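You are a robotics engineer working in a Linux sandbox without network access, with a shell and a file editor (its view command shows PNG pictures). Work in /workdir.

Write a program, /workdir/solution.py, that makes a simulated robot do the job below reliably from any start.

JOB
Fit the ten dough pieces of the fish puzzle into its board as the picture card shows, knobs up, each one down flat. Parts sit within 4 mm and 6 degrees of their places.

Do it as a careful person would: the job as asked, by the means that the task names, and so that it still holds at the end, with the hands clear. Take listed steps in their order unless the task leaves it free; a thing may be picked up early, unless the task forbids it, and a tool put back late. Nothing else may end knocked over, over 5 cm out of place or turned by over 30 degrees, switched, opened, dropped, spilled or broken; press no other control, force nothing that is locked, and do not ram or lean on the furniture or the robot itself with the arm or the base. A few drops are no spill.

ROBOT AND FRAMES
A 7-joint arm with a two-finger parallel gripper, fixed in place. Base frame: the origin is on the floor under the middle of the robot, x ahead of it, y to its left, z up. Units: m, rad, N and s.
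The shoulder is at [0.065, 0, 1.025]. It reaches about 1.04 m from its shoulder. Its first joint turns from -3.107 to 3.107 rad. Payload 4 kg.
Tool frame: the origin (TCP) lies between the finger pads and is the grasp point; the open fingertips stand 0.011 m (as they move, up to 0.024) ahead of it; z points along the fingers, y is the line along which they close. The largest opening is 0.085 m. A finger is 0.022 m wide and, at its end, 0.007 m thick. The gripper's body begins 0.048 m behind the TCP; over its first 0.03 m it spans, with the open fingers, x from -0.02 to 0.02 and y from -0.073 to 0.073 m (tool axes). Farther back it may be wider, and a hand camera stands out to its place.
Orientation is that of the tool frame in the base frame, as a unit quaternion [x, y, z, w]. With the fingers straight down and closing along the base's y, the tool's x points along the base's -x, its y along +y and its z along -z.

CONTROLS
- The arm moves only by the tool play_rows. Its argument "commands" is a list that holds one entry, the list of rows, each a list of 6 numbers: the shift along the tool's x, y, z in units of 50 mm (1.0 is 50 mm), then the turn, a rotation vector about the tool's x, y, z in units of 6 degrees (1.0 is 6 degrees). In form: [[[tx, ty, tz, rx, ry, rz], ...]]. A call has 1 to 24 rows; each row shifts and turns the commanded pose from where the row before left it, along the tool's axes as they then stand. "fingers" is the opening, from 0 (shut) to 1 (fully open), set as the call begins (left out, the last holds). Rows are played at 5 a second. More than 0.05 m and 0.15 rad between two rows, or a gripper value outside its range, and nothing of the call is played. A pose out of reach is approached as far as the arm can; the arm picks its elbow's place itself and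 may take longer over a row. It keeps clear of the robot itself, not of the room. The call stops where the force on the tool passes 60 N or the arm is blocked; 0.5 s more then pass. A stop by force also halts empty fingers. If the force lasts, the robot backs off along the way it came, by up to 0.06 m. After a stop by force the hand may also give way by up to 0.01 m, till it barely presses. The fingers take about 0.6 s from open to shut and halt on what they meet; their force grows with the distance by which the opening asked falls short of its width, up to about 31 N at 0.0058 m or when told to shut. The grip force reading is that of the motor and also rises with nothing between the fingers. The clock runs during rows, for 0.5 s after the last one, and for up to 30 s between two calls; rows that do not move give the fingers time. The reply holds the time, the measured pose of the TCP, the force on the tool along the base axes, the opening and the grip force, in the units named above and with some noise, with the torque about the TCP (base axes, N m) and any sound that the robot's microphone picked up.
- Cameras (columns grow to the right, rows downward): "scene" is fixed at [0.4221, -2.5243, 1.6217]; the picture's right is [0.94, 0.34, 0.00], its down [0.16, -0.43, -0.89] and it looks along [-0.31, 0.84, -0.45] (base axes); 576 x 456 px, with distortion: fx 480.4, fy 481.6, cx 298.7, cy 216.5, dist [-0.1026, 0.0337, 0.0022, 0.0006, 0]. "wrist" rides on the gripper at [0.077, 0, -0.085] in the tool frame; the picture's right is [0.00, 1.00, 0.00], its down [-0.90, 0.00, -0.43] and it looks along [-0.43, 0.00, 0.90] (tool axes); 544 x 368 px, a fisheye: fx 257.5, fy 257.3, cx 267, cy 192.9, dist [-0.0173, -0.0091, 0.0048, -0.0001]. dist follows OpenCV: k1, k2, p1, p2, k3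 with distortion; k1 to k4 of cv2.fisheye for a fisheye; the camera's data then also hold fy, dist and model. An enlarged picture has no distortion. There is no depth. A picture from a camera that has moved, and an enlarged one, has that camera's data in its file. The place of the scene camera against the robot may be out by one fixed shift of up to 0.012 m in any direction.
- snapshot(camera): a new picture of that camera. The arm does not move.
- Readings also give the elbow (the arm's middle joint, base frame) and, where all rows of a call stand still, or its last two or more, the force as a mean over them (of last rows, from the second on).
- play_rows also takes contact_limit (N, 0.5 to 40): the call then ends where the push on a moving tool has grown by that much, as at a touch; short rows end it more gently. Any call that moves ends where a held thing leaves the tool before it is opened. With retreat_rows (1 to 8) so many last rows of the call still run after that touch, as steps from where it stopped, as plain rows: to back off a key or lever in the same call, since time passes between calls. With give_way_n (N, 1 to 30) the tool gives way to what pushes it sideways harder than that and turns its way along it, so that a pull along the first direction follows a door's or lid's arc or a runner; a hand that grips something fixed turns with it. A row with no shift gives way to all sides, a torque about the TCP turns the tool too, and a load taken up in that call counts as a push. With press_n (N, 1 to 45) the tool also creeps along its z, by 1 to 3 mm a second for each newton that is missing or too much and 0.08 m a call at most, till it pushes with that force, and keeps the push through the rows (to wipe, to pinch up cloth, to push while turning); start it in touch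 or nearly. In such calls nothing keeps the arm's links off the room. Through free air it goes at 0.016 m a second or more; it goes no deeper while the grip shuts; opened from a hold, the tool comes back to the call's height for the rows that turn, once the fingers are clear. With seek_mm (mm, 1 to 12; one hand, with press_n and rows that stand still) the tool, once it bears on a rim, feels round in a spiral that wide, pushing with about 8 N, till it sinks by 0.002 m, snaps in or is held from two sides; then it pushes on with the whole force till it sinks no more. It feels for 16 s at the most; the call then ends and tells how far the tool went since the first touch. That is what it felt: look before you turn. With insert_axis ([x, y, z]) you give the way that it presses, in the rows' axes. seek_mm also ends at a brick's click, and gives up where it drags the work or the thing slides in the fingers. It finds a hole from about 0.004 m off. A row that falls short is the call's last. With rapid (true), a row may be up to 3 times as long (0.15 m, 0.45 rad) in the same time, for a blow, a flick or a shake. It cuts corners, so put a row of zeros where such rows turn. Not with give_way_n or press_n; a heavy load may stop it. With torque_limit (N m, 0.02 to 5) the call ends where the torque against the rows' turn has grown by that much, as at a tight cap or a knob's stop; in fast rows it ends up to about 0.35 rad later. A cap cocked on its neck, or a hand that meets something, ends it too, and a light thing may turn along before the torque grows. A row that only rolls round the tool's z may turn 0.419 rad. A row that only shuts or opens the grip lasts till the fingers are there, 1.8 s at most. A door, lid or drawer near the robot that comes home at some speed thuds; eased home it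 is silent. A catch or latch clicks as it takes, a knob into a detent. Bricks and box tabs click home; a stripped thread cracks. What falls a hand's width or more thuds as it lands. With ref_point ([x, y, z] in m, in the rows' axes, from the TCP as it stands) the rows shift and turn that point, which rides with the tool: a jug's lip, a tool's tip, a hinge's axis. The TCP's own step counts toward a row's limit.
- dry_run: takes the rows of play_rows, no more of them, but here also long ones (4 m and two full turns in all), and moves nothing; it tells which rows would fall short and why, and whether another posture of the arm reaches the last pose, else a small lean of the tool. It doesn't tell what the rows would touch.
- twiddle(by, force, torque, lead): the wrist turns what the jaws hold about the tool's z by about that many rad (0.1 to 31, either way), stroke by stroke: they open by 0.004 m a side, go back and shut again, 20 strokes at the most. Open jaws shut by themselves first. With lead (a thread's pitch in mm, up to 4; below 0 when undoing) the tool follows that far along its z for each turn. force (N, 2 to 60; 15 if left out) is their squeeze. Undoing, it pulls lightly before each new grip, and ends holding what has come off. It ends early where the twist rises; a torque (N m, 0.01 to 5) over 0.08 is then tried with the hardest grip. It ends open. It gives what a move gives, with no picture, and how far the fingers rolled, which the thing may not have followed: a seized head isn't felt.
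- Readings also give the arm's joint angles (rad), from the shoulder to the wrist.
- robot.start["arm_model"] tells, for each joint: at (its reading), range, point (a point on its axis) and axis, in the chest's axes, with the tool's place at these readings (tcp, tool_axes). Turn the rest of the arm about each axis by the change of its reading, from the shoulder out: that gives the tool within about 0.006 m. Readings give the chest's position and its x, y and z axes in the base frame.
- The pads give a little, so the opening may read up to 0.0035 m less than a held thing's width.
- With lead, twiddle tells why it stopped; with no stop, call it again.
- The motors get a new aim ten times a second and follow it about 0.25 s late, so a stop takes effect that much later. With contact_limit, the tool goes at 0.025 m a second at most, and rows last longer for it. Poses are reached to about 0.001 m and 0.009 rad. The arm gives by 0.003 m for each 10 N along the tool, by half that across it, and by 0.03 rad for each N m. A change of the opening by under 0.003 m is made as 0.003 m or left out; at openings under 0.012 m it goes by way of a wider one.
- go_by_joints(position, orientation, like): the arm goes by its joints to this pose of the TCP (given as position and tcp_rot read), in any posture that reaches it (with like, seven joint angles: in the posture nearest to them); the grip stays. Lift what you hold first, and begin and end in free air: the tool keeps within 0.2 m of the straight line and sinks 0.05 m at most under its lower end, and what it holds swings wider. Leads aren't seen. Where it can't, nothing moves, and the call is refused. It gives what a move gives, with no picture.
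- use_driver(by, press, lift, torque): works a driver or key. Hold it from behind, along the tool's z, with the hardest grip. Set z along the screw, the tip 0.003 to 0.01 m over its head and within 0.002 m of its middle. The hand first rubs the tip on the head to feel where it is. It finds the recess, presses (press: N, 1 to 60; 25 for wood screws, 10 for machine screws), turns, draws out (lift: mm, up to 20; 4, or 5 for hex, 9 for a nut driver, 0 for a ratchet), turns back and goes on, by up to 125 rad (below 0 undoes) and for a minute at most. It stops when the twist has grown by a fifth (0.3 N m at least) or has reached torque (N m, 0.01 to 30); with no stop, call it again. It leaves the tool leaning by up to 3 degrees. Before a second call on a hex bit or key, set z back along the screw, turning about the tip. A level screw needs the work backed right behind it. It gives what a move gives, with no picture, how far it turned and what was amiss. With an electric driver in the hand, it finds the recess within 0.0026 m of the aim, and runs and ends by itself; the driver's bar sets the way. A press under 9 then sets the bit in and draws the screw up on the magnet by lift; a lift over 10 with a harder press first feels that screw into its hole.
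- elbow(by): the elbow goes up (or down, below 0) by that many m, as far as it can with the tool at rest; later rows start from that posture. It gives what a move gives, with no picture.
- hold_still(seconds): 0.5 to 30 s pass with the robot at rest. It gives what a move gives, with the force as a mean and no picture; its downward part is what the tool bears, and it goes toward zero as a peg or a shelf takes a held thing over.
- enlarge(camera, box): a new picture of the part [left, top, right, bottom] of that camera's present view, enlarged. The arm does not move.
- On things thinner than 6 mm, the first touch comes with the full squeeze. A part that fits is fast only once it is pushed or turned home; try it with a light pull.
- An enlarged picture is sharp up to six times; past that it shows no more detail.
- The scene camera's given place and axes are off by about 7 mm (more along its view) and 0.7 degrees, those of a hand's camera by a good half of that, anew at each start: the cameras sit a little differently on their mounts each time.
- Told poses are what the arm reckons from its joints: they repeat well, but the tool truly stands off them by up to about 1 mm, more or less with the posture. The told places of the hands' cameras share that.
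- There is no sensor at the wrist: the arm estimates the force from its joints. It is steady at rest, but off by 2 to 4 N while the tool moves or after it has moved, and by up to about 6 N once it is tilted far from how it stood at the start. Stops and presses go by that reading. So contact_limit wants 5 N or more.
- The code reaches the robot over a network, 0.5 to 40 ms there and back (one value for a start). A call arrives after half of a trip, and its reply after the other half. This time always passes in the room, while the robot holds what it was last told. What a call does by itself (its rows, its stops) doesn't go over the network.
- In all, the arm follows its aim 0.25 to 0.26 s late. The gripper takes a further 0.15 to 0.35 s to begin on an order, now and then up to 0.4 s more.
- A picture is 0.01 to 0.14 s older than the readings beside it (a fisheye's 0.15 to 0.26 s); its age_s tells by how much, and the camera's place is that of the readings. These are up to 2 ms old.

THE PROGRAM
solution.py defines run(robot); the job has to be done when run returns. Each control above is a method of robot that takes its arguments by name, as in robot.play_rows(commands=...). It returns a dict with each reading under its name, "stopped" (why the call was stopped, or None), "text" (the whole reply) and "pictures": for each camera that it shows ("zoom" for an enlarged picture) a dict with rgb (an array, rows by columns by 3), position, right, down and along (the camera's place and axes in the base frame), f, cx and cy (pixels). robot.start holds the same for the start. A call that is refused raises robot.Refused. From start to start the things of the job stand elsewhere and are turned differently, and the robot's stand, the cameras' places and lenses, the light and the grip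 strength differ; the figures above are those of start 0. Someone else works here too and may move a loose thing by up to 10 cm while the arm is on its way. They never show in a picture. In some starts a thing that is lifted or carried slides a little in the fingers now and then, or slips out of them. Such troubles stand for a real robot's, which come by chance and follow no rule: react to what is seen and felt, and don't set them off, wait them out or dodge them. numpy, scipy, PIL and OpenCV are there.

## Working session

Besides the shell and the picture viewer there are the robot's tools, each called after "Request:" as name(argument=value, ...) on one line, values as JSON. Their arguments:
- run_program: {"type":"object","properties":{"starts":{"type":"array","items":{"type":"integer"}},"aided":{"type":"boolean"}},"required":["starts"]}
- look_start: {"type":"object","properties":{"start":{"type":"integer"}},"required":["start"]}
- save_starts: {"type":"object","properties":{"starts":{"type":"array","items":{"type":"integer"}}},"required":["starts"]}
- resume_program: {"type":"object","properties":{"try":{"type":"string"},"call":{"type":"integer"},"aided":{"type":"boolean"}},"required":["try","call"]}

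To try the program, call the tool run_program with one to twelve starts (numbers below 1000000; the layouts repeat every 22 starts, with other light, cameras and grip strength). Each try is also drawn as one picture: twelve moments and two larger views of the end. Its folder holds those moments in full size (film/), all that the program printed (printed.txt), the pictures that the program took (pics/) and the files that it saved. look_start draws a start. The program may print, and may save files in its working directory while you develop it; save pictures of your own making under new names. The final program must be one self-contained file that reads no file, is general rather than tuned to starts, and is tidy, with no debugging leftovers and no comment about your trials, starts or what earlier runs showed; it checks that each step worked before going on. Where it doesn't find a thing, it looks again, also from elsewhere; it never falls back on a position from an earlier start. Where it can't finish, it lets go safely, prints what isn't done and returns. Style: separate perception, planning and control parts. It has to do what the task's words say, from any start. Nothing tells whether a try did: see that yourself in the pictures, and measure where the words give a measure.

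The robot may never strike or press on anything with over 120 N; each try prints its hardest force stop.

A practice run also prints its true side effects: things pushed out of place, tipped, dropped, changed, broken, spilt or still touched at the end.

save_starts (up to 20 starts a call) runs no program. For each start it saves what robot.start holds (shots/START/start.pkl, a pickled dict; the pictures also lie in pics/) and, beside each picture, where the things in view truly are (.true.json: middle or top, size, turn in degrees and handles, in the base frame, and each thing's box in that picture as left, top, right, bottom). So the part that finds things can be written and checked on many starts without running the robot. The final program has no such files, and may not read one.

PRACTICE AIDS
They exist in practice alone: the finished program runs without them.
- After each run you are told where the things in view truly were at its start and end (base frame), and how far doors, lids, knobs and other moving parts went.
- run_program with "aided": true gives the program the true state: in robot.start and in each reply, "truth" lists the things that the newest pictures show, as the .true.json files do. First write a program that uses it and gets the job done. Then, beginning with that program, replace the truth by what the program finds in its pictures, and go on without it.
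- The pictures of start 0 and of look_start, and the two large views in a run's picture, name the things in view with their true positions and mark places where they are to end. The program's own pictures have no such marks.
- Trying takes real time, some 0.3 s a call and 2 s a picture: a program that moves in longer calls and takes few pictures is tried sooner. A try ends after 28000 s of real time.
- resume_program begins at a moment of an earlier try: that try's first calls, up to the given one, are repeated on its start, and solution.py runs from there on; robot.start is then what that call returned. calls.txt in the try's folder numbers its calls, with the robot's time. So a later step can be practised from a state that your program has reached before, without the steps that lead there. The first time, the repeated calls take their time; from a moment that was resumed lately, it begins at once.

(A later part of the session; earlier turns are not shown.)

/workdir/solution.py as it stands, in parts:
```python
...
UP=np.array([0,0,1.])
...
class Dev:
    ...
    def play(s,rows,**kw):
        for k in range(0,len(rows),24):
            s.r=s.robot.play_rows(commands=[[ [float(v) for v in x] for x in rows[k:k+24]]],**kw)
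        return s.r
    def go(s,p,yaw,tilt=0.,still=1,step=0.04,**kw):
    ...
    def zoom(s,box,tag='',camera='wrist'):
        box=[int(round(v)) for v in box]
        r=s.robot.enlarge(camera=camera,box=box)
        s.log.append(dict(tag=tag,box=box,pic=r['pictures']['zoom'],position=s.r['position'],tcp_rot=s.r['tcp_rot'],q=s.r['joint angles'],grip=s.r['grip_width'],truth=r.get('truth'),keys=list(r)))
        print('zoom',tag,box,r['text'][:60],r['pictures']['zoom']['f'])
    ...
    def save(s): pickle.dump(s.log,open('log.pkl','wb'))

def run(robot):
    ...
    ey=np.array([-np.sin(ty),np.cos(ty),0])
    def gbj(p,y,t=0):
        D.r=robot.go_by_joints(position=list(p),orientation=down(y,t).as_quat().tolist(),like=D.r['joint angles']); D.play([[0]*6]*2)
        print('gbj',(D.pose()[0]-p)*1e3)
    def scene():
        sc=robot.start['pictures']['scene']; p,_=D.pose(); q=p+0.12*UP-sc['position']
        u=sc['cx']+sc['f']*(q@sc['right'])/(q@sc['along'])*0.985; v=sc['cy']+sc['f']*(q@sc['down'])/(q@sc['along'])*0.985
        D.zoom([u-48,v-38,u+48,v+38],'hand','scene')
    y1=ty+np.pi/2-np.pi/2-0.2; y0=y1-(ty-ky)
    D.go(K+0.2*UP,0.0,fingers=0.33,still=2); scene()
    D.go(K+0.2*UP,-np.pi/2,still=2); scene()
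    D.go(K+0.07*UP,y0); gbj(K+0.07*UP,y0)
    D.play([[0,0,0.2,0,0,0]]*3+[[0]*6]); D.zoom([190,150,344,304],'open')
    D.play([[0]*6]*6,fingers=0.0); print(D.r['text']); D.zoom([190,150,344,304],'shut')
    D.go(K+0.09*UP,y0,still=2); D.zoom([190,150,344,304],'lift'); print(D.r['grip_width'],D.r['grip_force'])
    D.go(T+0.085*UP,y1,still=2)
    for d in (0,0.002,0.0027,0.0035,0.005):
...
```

Request:
run_program(starts=[0], aided=true)

```text
start 0: the program ran to its end; ended at 76 s after 70 calls; force stops 0; side effects: fish shoulder is still touched; picture: runs/008_start0/film.png
truly, at the start (base frame, m): puzzle board middle [0.47, 0.436, 0.738], turned -43.0 degrees; puzzle piece middle [0.701, 0.204, 0.747], turned -49.0 degrees; puzzle piece middle [0.408, 0.248, 0.747], turned -160.0 degrees; puzzle piece middle [0.459, 0.137, 0.747], turned 34.0 degrees; puzzle piece middle [0.308, 0.74, 0.747], turned 21.0 degrees; puzzle piece middle [0.532, 0.074, 0.747], turned -75.0 degrees; puzzle piece middle [0.222, 0.676, 0.747], turned 166.0 degrees; puzzle piece middle [0.56, 0.203, 0.747], turned 51.0 degrees; puzzle piece middle [0.212, 0.435, 0.747], turned 80.0 degrees; puzzle piece middle [0.629, 0.29, 0.747], turned -131.0 degrees; puzzle piece middle [0.089, 0.548, 0.747], turned 162.0 degrees
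truly, at the end (base frame, m): puzzle board middle [0.47, 0.436, 0.738], turned -43.0 degrees; puzzle piece middle [0.461, 0.492, 0.779], turned -43.0 degrees; puzzle piece middle [0.459, 0.137, 0.747], turned 34.0 degrees; puzzle piece middle [0.308, 0.74, 0.747], turned 21.0 degrees; puzzle piece middle [0.532, 0.074, 0.747], turned -75.0 degrees; puzzle piece middle [0.222, 0.676, 0.747], turned 166.0 degrees; puzzle piece middle [0.56, 0.203, 0.747], turned 51.0 degrees; puzzle piece middle [0.212, 0.435, 0.747], turned 80.0 degrees; puzzle piece middle [0.629, 0.29, 0.747], turned -131.0 degrees; puzzle piece middle [0.089, 0.548, 0.747], turned 162.0 degrees; picture card middle [0.612, 0.7, 0.858], turned -44.0 degrees
 2 pos [ 0.34  0.16 -8.8 ] [-1.51, 1.44, 0.57] [-1.5, 1.5, 0.5] [-0.18, -0.17, -0.05] 0.0053 None
0.0027 3 pos [  0.44   0.26 -11.7 ] [-0.68, 0.98, -0.39] [-0.7, 1.0, -0.4] [-0.11, -0.12, -0.16] 0.0053 None
0.0027 4 pos [  0.04  -0.04 -15.  ] [-2.45, 1.06, 0.83] [-2.5, 1.1, 0.8] [-0.08, -0.35, -0.03] 0.0053 None
zoom down [190, 150, 344, 304] 3.18 times; it has an f, cx and cy of its own 819.3
go [0.46 0.49 0.8 ] -54 err [-0.5  0.5  0. ] [-0.01 -0.    0.01] q [0.939, 0.988, 0.124, 1.065, -0.112, 1.093, 1.367] None
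go [0.46 0.49 0.79] -54 err [ 0.4 -0.8 -0.4] [ 0.  0. -0.] q [0.93, 1.005, 0.115, 1.061, -0.112, 1.084, 1.379] None
gbj [ 0.09 -0.23 -0.2 ]
zoom hover [190, 150, 344, 304] 3.18 times; it has an f, cx and cy of its own 819.3
0.0035 0 pos [ 0.09 -0.33 -3.2 ] [-1.46, 0.34, -0.14] [-1.4, 0.4, -0.1] [0.03, -0.24, -0.05] 0.0053 None
0.0035 1 pos [ 0.19 -0.23 -5.9 ] [-2.13, -0.2, 1.14] [-2.2, -0.2, 1.2] [0.08, -0.33, -0.06] 0.0053 None
0.0035 2 pos [-0.01  0.07 -9.2 ] [-1.42, 1.26, 0.74] [-1.5, 1.1, 0.7] [-0.21, -0.25, -0.02] 0.0053 None
0.0035 3 pos [  0.39   0.07 -12.  ] [-2.59, 1.57, 0.84] [-2.6, 1.6, 0.8] [-0.24, -0.35, 0.06] 0.0053 None
0.0035 4 pos [  0.19  -0.13 -15.  ] [-1.34, 1.97, 1.93] [-1.4, 1.9, 1.8] [-0.21, -0.15, -0.03] 0.0053 None
zoom down [190, 150, 344, 304] 3.18 times; it has an f, cx and cy of its own 819.3
go [0.46 0.49 0.8 ] -54 err [-0.3  0.2  0.1] [-0.01 -0.    0.01] q [0.922, 0.988, 0.082, 1.063, -0.075, 1.089, 1.346] None
go [0.46 0.49 0.79] -54 err [0.3 0.1 0. ] [ 0.    0.   -0.01] q [0.915, 1.009, 0.077, 1.049, -0.075, 1.087, 1.356] None
gbj [0.27 0.08 0.1 ]
zoom hover [190, 150, 344, 304] 3.18 times; it has an f, cx and cy of its own 819.3
0.005 0 pos [ 0.37 -0.22 -2.8 ] [-0.34, 1.9, 0.01] [-0.3, 1.9, 0.0] [-0.28, -0.01, 0.02] 0.0053 None
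0.005 1 pos [ 0.07 -0.12 -5.8 ] [-1.22, 1.51, 1.38] [-1.2, 1.5, 1.4] [-0.18, -0.16, 0.02] 0.0053 None
0.005 2 pos [ 0.07  0.08 -8.9 ] [-1.06, -0.06, 1.05] [-1.1, -0.1, 1.0] [0.06, -0.1, -0.07] 0.0049 None
0.005 3 pos [  0.27   0.18 -12.  ] [-2.87, -0.16, 0.37] [-2.9, -0.2, 0.3] [0.05, -0.44, -0.03] 0.0049 None
0.005 4 pos [ -0.03   0.38 -14.8 ] [-0.99, -1.34, -0.83] [-1.1, -1.4, -1.0] [0.23, -0.2, 0.03] 0.0049 None
zoom down [190, 150, 344, 304] 3.18 times; it has an f, cx and cy of its own 819.3
go [0.46 0.49 0.8 ] -54 err [-0.   0.1 -0.6] [-0.  0.  0.] q [0.913, 0.995, 0.072, 1.049, -0.07, 1.1, 1.347] None
zoom end [190, 150, 344, 304] 3.18 times; it has an f, cx and cy of its own 819.3
```

```bash
cd /workdir; grep -v -e '^zoom' -e chest runs/008_start0/printed.txt | cut -c1-170 | head -70; python3 -c "
import pickle,cv2,numpy as np
L=pickle.load(open('runs/008_start0/log.pkl','rb'))
h=[l['pic']['rgb'] for l in L if l['tag']=='hand']
print([l['pic']['f'] for l in L[:3]])
cv2.imwrite('pics/m2.png',cv2.resize(np.hstack(h),None,fx=1.4,fy=1.4)[...,::-1])
P=[cv2.resize(l['pic']['rgb'],(330,330),interpolation=cv2.INTER_AREA) for l in L[2:]]+[np.zeros((330,330,3),np.uint8)]
cv2.imwrite('pics/m.png',np.vstack([np.hstack(P[r*5:r*5+5]) for r in range(3)])[...,::-1])
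"
```

```text
go [0.41 0.25 0.93] 0 err [-0.2 -0.8 -0.7] [-0. -0.  0.] q [0.73, 0.398, 0.154, 1.763, -0.072, 0.984, 2.588] None
go [0.41 0.25 0.93] -90 err [-0.   1.   0.5] [ 0.    0.   -0.01] q [0.993, 0.424, 0.524, 1.766, -0.248, 1.016, 1.199] None
go [0.41 0.25 0.8 ] -172 err [ 0.8 -1.3 -0.4] [-0.01 -0.    0.  ] q [1.115, 0.724, 0.744, 1.922, -0.689, 0.773, 0.166] None
gbj [ 0.18 -0.06 -0.3 ]
t: 15.1
position: [0.4059, 0.2485, 0.7693]
tcp_rot: [0.997, 0.072, -0.002, -0.002]
force: [-1.3, 1.6, 0.3]
mean force: [-1.28, 1.48, 0.45]
torque: [-0.15, -0.25, -0.02]
grip_width: 0.0059
grip_force: 28.7
joint angles: [1.047, 0.764, 0.641, 1.941, -0.723, 0.684, 0.192]
elbow: [0.213, 0.2511, 1.3259]
joints allow a turn about the tool's z of: [3.665, -4.538]
go [0.41 0.25 0.82] -172 err [-0.  -0.1  1. ] [-0.    0.   -0.01] q [1.122, 0.674, 0.747, 1.911, -0.625, 0.803, 0.119] None
0.0053 28.1
go [0.46 0.49 0.82] -54 err [0.8 0.4 0.2] [-0. -0.  0.] q [0.977, 0.962, 0.216, 1.059, -0.192, 1.136, 1.417] None
go [0.46 0.49 0.79] -54 err [-0.1  0.2 -0.2] [-0. -0.  0.] q [0.976, 0.998, 0.204, 1.087, -0.192, 1.073, 1.417] None
gbj [-0.12  0.13 -0.2 ]
0 0 pos [-0.12  0.13 -3.3 ] [-1.03, 0.43, 0.79] [-1.1, 0.5, 0.8] [-0.18, -0.18, -0.17] 0.0053 None
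0 1 pos [ 0.08  0.53 -5.9 ] [-1.2, 0.27, 1.29] [-1.2, 0.3, 1.4] [-0.1, -0.23, -0.1] 0.0053 None
0 2 pos [ 0.08  0.53 -9.  ] [-2.06, 0.81, 0.2] [-2.1, 0.8, 0.2] [-0.22, -0.36, -0.01] 0.0053 None
0 3 pos [  0.18  -0.07 -11.9 ] [-1.23, 0.81, 0.4] [-1.1, 0.9, 0.5] [-0.05, -0.09, 0.06] 0.0053 None
0 4 pos [  0.18  -0.07 -14.8 ] [-1.69, 0.23, -0.89] [-1.7, 0.2, -0.9] [-0.03, -0.25, -0.02] 0.0053 None
go [0.46 0.49 0.8 ] -54 err [-0.2  0.3  0.4] [ 0.  0. -0.] q [0.967, 0.984, 0.194, 1.075, -0.183, 1.098, 1.419] None
go [0.46 0.49 0.79] -54 err [-0.1 -0.6 -0.8] [ 0.  0. -0.] q [0.963, 1.004, 0.19, 1.073, -0.185, 1.082, 1.421] None
gbj [-0.18 -0.33  0.  ]
0.002 0 pos [-0.28 -0.43 -2.9 ] [-1.37, 1.33, 0.46] [-1.4, 1.3, 0.5] [-0.18, -0.21, 0.05] 0.0053 None
0.002 1 pos [-0.08 -0.03 -5.7 ] [-1.96, 1.06, 0.77] [-2.0, 1.1, 0.8] [-0.15, -0.35, 0.03] 0.0053 None
0.002 2 pos [ 0.12  0.27 -8.7 ] [-2.21, 0.95, -0.29] [-2.2, 0.9, -0.3] [-0.14, -0.41, -0.11] 0.0053 None
0.002 3 pos [  0.32   0.27 -12.3 ] [-1.22, 0.81, -0.32] [-1.1, 0.7, -0.3] [-0.02, -0.28, -0.05] 0.0053 None
0.002 4 pos [ -0.08   0.37 -14.9 ] [-1.06, 0.47, 1.44] [-1.1, 0.6, 1.6] [0.03, -0.01, -0.04] 0.0053 None
go [0.46 0.49 0.8 ] -54 err [-0.6 -0.8 -0.1] [-0.01 -0.    0.01] q [0.955, 0.984, 0.161, 1.075, -0.147, 1.089, 1.389] None
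go [0.46 0.49 0.79] -54 err [0.9 0.2 0.1] [ 0. -0. -0.] q [0.948, 1.007, 0.154, 1.058, -0.148, 1.091, 1.398] None
gbj [-0.16 -0.14 -0.1 ]
0.0027 0 pos [-0.06 -0.24 -3.1 ] [-1.09, 1.26, 1.08] [-1.1, 1.2, 1.2] [-0.15, -0.16, -0.09] 0.0053 None
0.0027 1 pos [ 0.14 -0.04 -5.9 ] [-1.57, 1.18, 0.94] [-1.6, 1.3, 1.0] [-0.19, -0.25, -0.05] 0.0053 None
0.0027 2 pos [ 0.34  0.16 -8.8 ] [-1.51, 1.44, 0.57] [-1.5, 1.5, 0.5] [-0.18, -0.17, -0.05] 0.0053 None
0.0027 3 pos [  0.44   0.26 -11.7 ] [-0.68, 0.98, -0.39] [-0.7, 1.0, -0.4] [-0.11, -0.12, -0.16] 0.0053 None
0.0027 4 pos [  0.04  -0.04 -15.  ] [-2.45, 1.06, 0.83] [-2.5, 1.1, 0.8] [-0.08, -0.35, -0.03] 0.0053 None
go [0.46 0.49 0.8 ] -54 err [-0.5  0.5  0. ] [-0.01 -0.    0.01] q [0.939, 0.988, 0.124, 1.065, -0.112, 1.093, 1.367] None
go [0.46 0.49 0.79] -54 err [ 0.4 -0.8 -0.4] [ 0.  0. -0.] q [0.93, 1.005, 0.115, 1.061, -0.112, 1.084, 1.379] None
gbj [ 0.09 -0.23 -0.2 ]
0.0035 0 pos [ 0.09 -0.33 -3.2 ] [-1.46, 0.34, -0.14] [-1.4, 0.4, -0.1] [0.03, -0.24, -0.05] 0.0053 None
0.0035 1 pos [ 0.19 -0.23 -5.9 ] [-2.13, -0.2, 1.14] [-2.2, -0.2, 1.2] [0.08, -0.33, -0.06] 0.0053 None
0.0035 2 pos [-0.01  0.07 -9.2 ] [-1.42, 1.26, 0.74] [-1.5, 1.1, 0.7] [-0.21, -0.25, -0.02] 0.0053 None
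0.0035 3 pos [  0.39   0.07 -12.  ] [-2.59, 1.57, 0.84] [-2.6, 1.6, 0.8] [-0.24, -0.35, 0.06] 0.0053 None
0.0035 4 pos [  0.19  -0.13 -15.  ] [-1.34, 1.97, 1.93] [-1.4, 1.9, 1.8] [-0.21, -0.15, -0.03] 0.0053 None
go [0.46 0.49 0.8 ] -54 err [-0.3  0.2  0.1] [-0.01 -0.    0.01] q [0.922, 0.988, 0.082, 1.063, -0.075, 1.089, 1.346] None
go [0.46 0.49 0.79] -54 err [0.3 0.1 0. ] [ 0.    0.   -0.01] q [0.915, 1.009, 0.077, 1.049, -0.075, 1.087, 1.356] None
gbj [0.27 0.08 0.1 ]
0.005 0 pos [ 0.37 -0.22 -2.8 ] [-0.34, 1.9, 0.01] [-0.3, 1.9, 0.0] [-0.28, -0.01, 0.02] 0.0053 None
0.005 1 pos [ 0.07 -0.12 -5.8 ] [-1.22, 1.51, 1.38] [-1.2, 1.5, 1.4] [-0.18, -0.16, 0.02] 0.0053 None
0.005 2 pos [ 0.07  0.08 -8.9 ] [-1.06, -0.06, 1.05] [-1.1, -0.1, 1.0] [0.06, -0.1, -0.07] 0.0049 None
0.005 3 pos [  0.27   0.18 -12.  ] [-2.87, -0.16, 0.37] [-2.9, -0.2, 0.3] [0.05, -0.44, -0.03] 0.0049 None
0.005 4 pos [ -0.03   0.38 -14.8 ] [-0.99, -1.34, -0.83] [-1.1, -1.4, -1.0] [0.23, -0.2, 0.03] 0.0049 None
go [0.46 0.49 0.8 ] -54 err [-0.   0.1 -0.6] [-0.  0.  0.] q [0.913, 0.995, 0.072, 1.049, -0.07, 1.1, 1.347] None
[2710.2, 2707.1, 819.3]
```

View /workdir/pics/m.png

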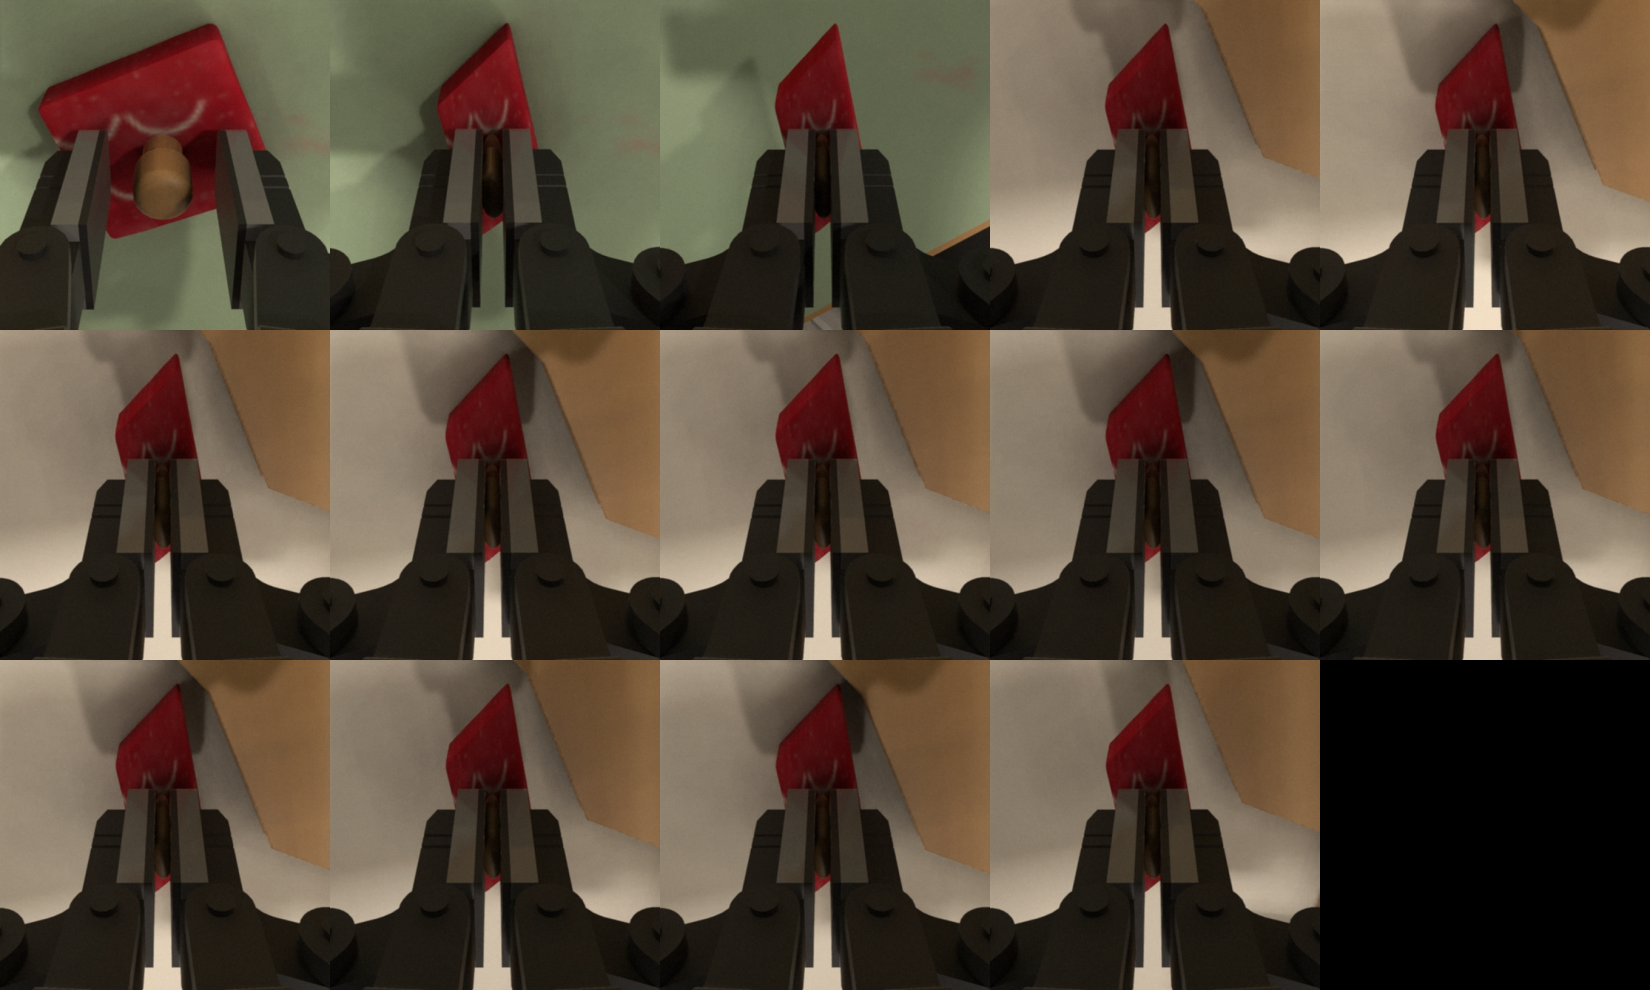

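View /workdir/pics/m2.png

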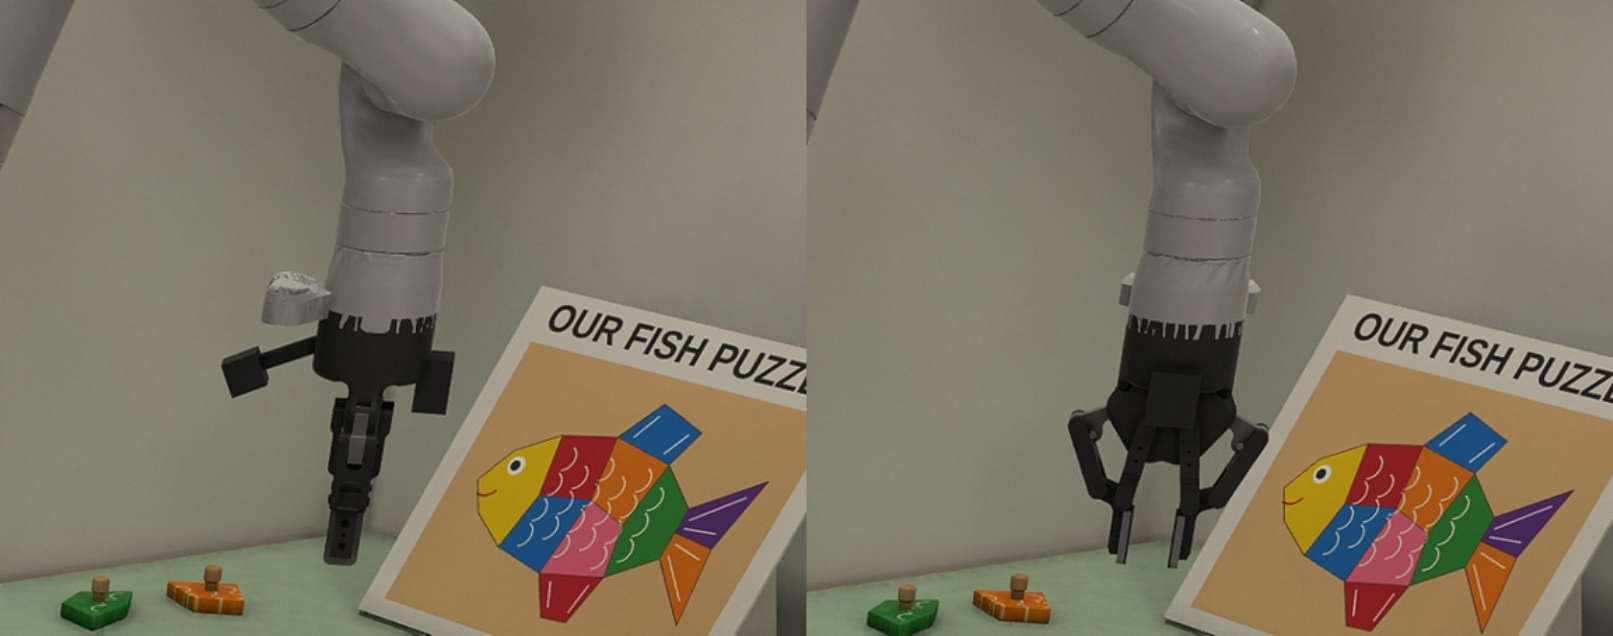

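```bash
cd /workdir; python3 - <<'EOF'
s=open('solution.py').read()
head=s[:s.index("    y1=ty+np.pi/2")]
src=head+'''
    y0=-2.6
    D.go(K+0.15*UP,y0,fingers=0.33)
    D.go(K+0.07*UP,y0); gbj(K+0.07*UP,y0)
    for f in (0.16,0.15,0.14,0.13,0.12):
        r=D.play([[0]*6]*5,fingers=f); print('air',f,r['grip_width'],r['grip_force'])
        D.play([[0]*6]*4,fingers=0.3)
    D.play([[0,0,0.2,0,0,0]]*3+[[0]*6]); D.zoom([190,150,344,304],'open')
    for f in (0.16,0.152,0.146,0.14,0.132,0.124,0.11,0.09,0.0):
        r=D.play([[0]*6]*6,fingers=f); print('grip',f,r['grip_width'],r['grip_force']); D.zoom([190,150,344,304],f'shut{f}')
        r=D.play([[0,0,-0.1,0,0,0]]*3+[[0]*6]*3); print('   lift',r['grip_width'],r['grip_force'],r['stopped']); D.zoom([190,150,344,304],f'lift{f}')
        r=D.play([[0,0,0.1,0,0,0]]*3+[[0]*6]*1)
        r=D.play([[0]*6]*8,fingers=0.3); print('   open',r['grip_width'],r['grip_force'],r['text'][-200:] if 'sound' in r['text'] else ''); D.zoom([190,150,344,304],f'open{f}')
    D.go(K+0.15*UP,y0)
    D.save()
'''
open('solution.py','w').write(src)
EOF
```

```text
(no output)
```

Request:
run_program(starts=[0], aided=true)

```text
start 0: the program ran to its end; ended at 97 s after 80 calls; force stops 0; side effects: none; picture: runs/009_start0/film.png
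truly, at the start (base frame, m): puzzle board middle [0.47, 0.436, 0.738], turned -43.0 degrees; puzzle piece middle [0.701, 0.204, 0.747], turned -49.0 degrees; puzzle piece middle [0.408, 0.248, 0.747], turned -160.0 degrees; puzzle piece middle [0.459, 0.137, 0.747], turned 34.0 degrees; puzzle piece middle [0.308, 0.74, 0.747], turned 21.0 degrees; puzzle piece middle [0.532, 0.074, 0.747], turned -75.0 degrees; puzzle piece middle [0.222, 0.676, 0.747], turned 166.0 degrees; puzzle piece middle [0.56, 0.203, 0.747], turned 51.0 degrees; puzzle piece middle [0.212, 0.435, 0.747], turned 80.0 degrees; puzzle piece middle [0.629, 0.29, 0.747], turned -131.0 degrees; puzzle piece middle [0.089, 0.548, 0.747], turned 162.0 degrees
truly, at the end (base frame, m): puzzle board middle [0.47, 0.436, 0.738], turned -43.0 degrees; puzzle piece middle [0.701, 0.204, 0.747], turned -49.0 degrees; puzzle piece middle [0.407, 0.248, 0.747], turned -157.0 degrees; puzzle piece middle [0.459, 0.137, 0.747], turned 34.0 degrees; puzzle piece middle [0.308, 0.74, 0.747], turned 21.0 degrees; puzzle piece middle [0.532, 0.074, 0.747], turned -75.0 degrees; puzzle piece middle [0.222, 0.676, 0.747], turned 166.0 degrees; puzzle piece middle [0.56, 0.203, 0.747], turned 51.0 degrees; puzzle piece middle [0.212, 0.435, 0.747], turned 80.0 degrees; puzzle piece middle [0.629, 0.29, 0.747], turned -131.0 degrees; puzzle piece middle [0.089, 0.548, 0.747], turned 162.0 degrees
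1 
zoom open0.152 [190, 150, 344, 304] 3.18 times; it has an f, cx and cy of its own 819.3
grip 0.146 0.0129 1.5
zoom shut0.146 [190, 150, 344, 304] 3.18 times; it has an f, cx and cy of its own 819.3
   lift 0.0129 1.3 None
zoom lift0.146 [190, 150, 344, 304] 3.18 times; it has an f, cx and cy of its own 819.3
   open 0.0252 0.1 
zoom open0.146 [190, 150, 344, 304] 3.18 times; it has an f, cx and cy of its own 819.3
grip 0.14 0.0123 2.2
zoom shut0.14 [190, 150, 344, 304] 3.18 times; it has an f, cx and cy of its own 819.3
   lift 0.0123 2.0 None
zoom lift0.14 [190, 150, 344, 304] 3.18 times; it has an f, cx and cy of its own 819.3
   open 0.0252 0.0 
zoom open0.14 [190, 150, 344, 304] 3.18 times; it has an f, cx and cy of its own 819.3
grip 0.132 0.0123 2.3
zoom shut0.132 [190, 150, 344, 304] 3.18 times; it has an f, cx and cy of its own 819.3
   lift 0.0119 2.2 None
zoom lift0.132 [190, 150, 344, 304] 3.18 times; it has an f, cx and cy of its own 819.3
   open 0.0255 0.0 
zoom open0.132 [190, 150, 344, 304] 3.18 times; it has an f, cx and cy of its own 819.3
grip 0.124 0.015 2.2
zoom shut0.124 [190, 150, 344, 304] 3.18 times; it has an f, cx and cy of its own 819.3
   lift 0.0112 1.9 None
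zoom lift0.124 [190, 150, 344, 304] 3.18 times; it has an f, cx and cy of its own 819.3
   open 0.0255 0.1 
zoom open0.124 [190, 150, 344, 304] 3.18 times; it has an f, cx and cy of its own 819.3
grip 0.11 0.0112 6.3
zoom shut0.11 [190, 150, 344, 304] 3.18 times; it has an f, cx and cy of its own 819.3
   lift 0.0105 2.8 None
zoom lift0.11 [190, 150, 344, 304] 3.18 times; it has an f, cx and cy of its own 819.3
   open 0.0259 0.0 
zoom open0.11 [190, 150, 344, 304] 3.18 times; it has an f, cx and cy of its own 819.3
grip 0.09 0.0095 8.3
zoom shut0.09 [190, 150, 344, 304] 3.18 times; it has an f, cx and cy of its own 819.3
   lift 0.0095 7.9 None
zoom lift0.09 [190, 150, 344, 304] 3.18 times; it has an f, cx and cy of its own 819.3
   open 0.0255 0.1 
zoom open0.09 [190, 150, 344, 304] 3.18 times; it has an f, cx and cy of its own 819.3
grip 0.0 0.0053 28.5
zoom shut0.0 [190, 150, 344, 304] 3.18 times; it has an f, cx and cy of its own 819.3
   lift 0.0049 27.8 None
zoom lift0.0 [190, 150, 344, 304] 3.18 times; it has an f, cx and cy of its own 819.3
   open 0.0259 0.1 
zoom open0.0 [190, 150, 344, 304] 3.18 times; it has an f, cx and cy of its own 819.3
go [0.41 0.25 0.88] -149 err [-0.4  0.1 -0.1] [-0.  0.  0.] q [1.004, 0.506, 0.545, 1.845, -0.332, 0.878, 0.237] None
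```

```bash
cd /workdir; grep -v -e '^zoom' -e chest runs/009_start0/printed.txt | cut -c1-170 | head -70; python3 -c "
import pickle,cv2,numpy as np
L=pickle.load(open('runs/009_start0/log.pkl','rb'))[1:]
P=[cv2.resize(l['pic']['rgb'][:420,40:500],(184,168),interpolation=cv2.INTER_AREA) for l in L]
cv2.imwrite('pics/m.png',np.vstack([np.hstack(P[r::3]) for r in range(3)])[...,::-1])
"
```

```text
go [0.41 0.25 0.88] -149 err [ 0.1 -0.4 -1. ] [0.   0.   0.01] q [1.014, 0.513, 0.567, 1.847, -0.353, 0.883, 0.258] None
go [0.41 0.25 0.8 ] -149 err [ 0.3 -0.6  0.3] [-0.   -0.01 -0.01] q [0.958, 0.66, 0.492, 1.915, -0.466, 0.688, 0.361] None
gbj [-0.22  0.34 -0.5 ]
air 0.16 0.0136 0.1
air 0.15 0.0129 0.1
air 0.14 0.0115 0.1
air 0.13 0.0109 0.1
air 0.12 0.0109 0.2
grip 0.16 0.0136 0.0
   lift 0.0136 0.2 None
   open 0.0255 0.0 
grip 0.152 0.0133 0.9
   lift 0.0133 0.7 None
   open 0.0259 0.1 
grip 0.146 0.0129 1.5
   lift 0.0129 1.3 None
   open 0.0252 0.1 
grip 0.14 0.0123 2.2
   lift 0.0123 2.0 None
   open 0.0252 0.0 
grip 0.132 0.0123 2.3
   lift 0.0119 2.2 None
   open 0.0255 0.0 
grip 0.124 0.015 2.2
   lift 0.0112 1.9 None
   open 0.0255 0.1 
grip 0.11 0.0112 6.3
   lift 0.0105 2.8 None
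   open 0.0259 0.0 
grip 0.09 0.0095 8.3
   lift 0.0095 7.9 None
   open 0.0255 0.1 
grip 0.0 0.0053 28.5
   lift 0.0049 27.8 None
   open 0.0259 0.1 
go [0.41 0.25 0.88] -149 err [-0.4  0.1 -0.1] [-0.  0.  0.] q [1.004, 0.506, 0.545, 1.845, -0.332, 0.878, 0.237] None
```

View /workdir/pics/m.png

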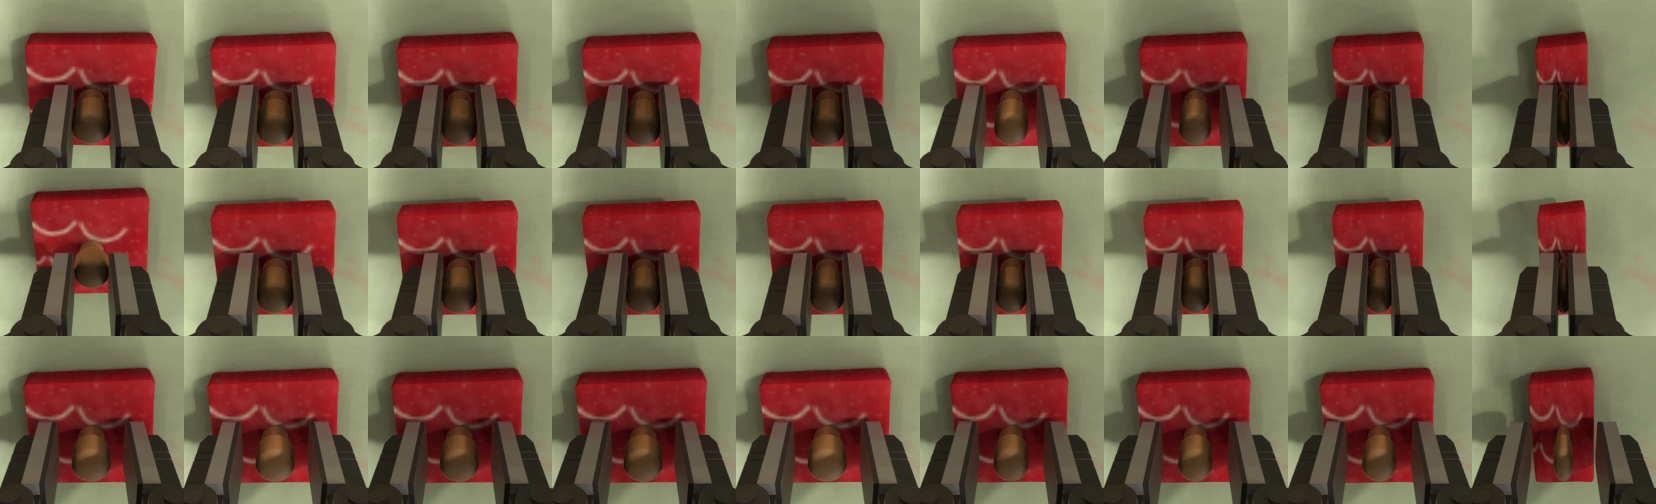

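```bash
cd /workdir; ls . dev runs shots; cat dev/lib.py; cat dev/vis.py
```

```text
.:
dev
pics
runs
shots
solution.py
start0

dev:
ba_board.py
ba_piece.py
board.pkl
card.py
col.py
e2.py
e3.py
e4.py
e5.py
layout.py
lib.py
pieces.pkl
room.py
vis.py

runs:
002_start1
003_start0
004_start0
005_start0
006_start2
007_start0
008_start0
009_start0

shots:
0
1
10
11
12
13
14
15
16
17
18
19
2
3
4
5
6
7
8
9
import numpy as np, pickle, time
from scipy.spatial.transform import Rotation as Rot
UP=np.array([0,0,1.])
def down(yaw, tilt=0.0):
    x=-np.array([np.cos(yaw),np.sin(yaw),0]); z=np.array([0,0,-1.]); y=np.cross(z,x)
    return Rot.from_matrix(np.c_[x,y,z])*Rot.from_rotvec([0,tilt,0])
def yaw_of(R):
    y=R.apply([0,1,0]); return np.arctan2(y[1],y[0])-np.pi/2
def az(p): return np.arctan2(p[1],p[0]-0.065)
class Dev:
    def __init__(s,robot):
        s.robot=robot; s.r=robot.start; s.log=[]; s.tilt=0.
        s.w=robot.start['pictures']['wrist']
    def pose(s): return np.array(s.r['position']),Rot.from_quat(s.r['tcp_rot'])
    def yaw(s):
        p,R=s.pose(); y=yaw_of(R); ref=s.r['joint angles'][6]-np.pi+az(p)
        return y+2*np.pi*np.round((ref-y)/(2*np.pi))
    def play(s,rows,**kw):
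        for k in range(0,len(rows),24):
            s.r=s.robot.play_rows(commands=[[ [float(v) for v in x] for x in rows[k:k+24]]],**kw)
        return s.r
    def go(s,p,yaw,tilt=0.,still=1,step=0.04,**kw):
        p0,R0=s.pose(); y0=s.yaw(); d=np.array(p)-p0
        n=int(max(1,np.ceil(np.linalg.norm(d)/step),np.ceil(np.hypot(yaw-y0,tilt-s.tilt)/0.13)))
        rows=[];Rp=R0
        for i in range(1,n+1):
            Ri=down(y0+(yaw-y0)*i/n,s.tilt+(tilt-s.tilt)*i/n)
            rows.append(list(Rp.inv().apply(d/n)/0.05)+list(np.degrees((Rp.inv()*Ri).as_rotvec())/6)); Rp=Ri
        s.tilt=tilt
        r=s.play(rows+[[0]*6]*still,**kw)
        p1,R1=s.pose()
        print('go',np.round(p,4),round(np.degrees(yaw)),'err',np.round(1000*(p1-p),1),np.round((Rp.inv()*R1).as_rotvec(),4),'q',r['joint angles'],r['stopped'])
        return r
    def cam(s):
        p,R=s.pose()
        C=p+R.apply([0.077,0,-0.085]); a=np.arctan2(0.43,0.903)
        M=R.as_matrix()@np.array([[0,1,0],[-np.cos(a),0,-np.sin(a)],[-np.sin(a),0,np.cos(a)]]).T
        return C,M
    def fish(s,P):
        C,M=s.cam(); q=(np.atleast_2d(P)-C)@M
        r=np.hypot(q[:,0],q[:,1]); th=np.arctan2(r,q[:,2]); k=s.w['dist']
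        td=th*(1+k[0]*th**2+k[1]*th**4+k[2]*th**6+k[3]*th**8)
        return np.c_[s.w['cx']+s.w['f']*td*q[:,0]/r,s.w['cy']+s.w['fy']*td*q[:,1]/r]
    def zoom(s,box,tag='',camera='wrist'):
        box=[int(round(v)) for v in box]
        r=s.robot.enlarge(camera=camera,box=box)
        s.log.append(dict(tag=tag,box=box,pic=r['pictures']['zoom'],position=s.r['position'],tcp_rot=s.r['tcp_rot'],q=s.r['joint angles'],grip=s.r['grip_width'],truth=r.get('truth'),keys=list(r)))
        print('zoom',tag,box,r['text'][:60],r['pictures']['zoom']['f'])
    def snap(s,tag=''):
        r=s.robot.snapshot(camera='wrist')
        s.log.append(dict(tag=tag,box=None,pic=r['pictures']['wrist'],position=s.r['position'],tcp_rot=s.r['tcp_rot'],q=s.r['joint angles'],grip=s.r['grip_width'],truth=r.get('truth'),keys=list(r)))
    def zoom_at(s,P,rad,tag=''):
        a=np.linspace(0,2*np.pi,16); uv=s.fish(np.array(P)+rad*np.c_[np.cos(a),np.sin(a),0*a])
        lo=np.maximum(uv.min(0),0); hi=np.minimum(uv.max(0),[544,368])
        s.zoom([*lo,*hi],tag)
    def above(s,P,yaw,h,off=0.05,tilt=0.):
        # camera h over P, P lies off ahead of the camera's foot
        C=np.array(P)+h*UP-off*np.array([np.cos(yaw),np.sin(yaw),0])
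        return s.go(C-down(yaw,tilt).apply([0.077,0,-0.085]),yaw,tilt,still=3)
    def save(s): pickle.dump(s.log,open('log.pkl','wb'))
import numpy as np, cv2, pickle
def M_of(p): return np.c_[p['right'],p['down'],p['along']]
def proj(p,P):
    q=(P-p['position'])@M_of(p)
    return np.stack([p['cx']+p['f']*q[...,0]/q[...,2],p['cy']+p['f']*q[...,1]/q[...,2]],-1)
def rect(p,c,a,z,half,res):
    xs=np.arange(-half[0],half[0],res); ys=np.arange(half[1],-half[1],-res)
    X,Y=np.meshgrid(xs,ys)
    P=np.stack([c[0]+np.cos(a)*X-np.sin(a)*Y,c[1]+np.sin(a)*X+np.cos(a)*Y,z+0*X],-1)
    uv=proj(p,P).astype(np.float32)
    return cv2.remap(p['rgb'],uv[...,0],uv[...,1],cv2.INTER_LINEAR)
```

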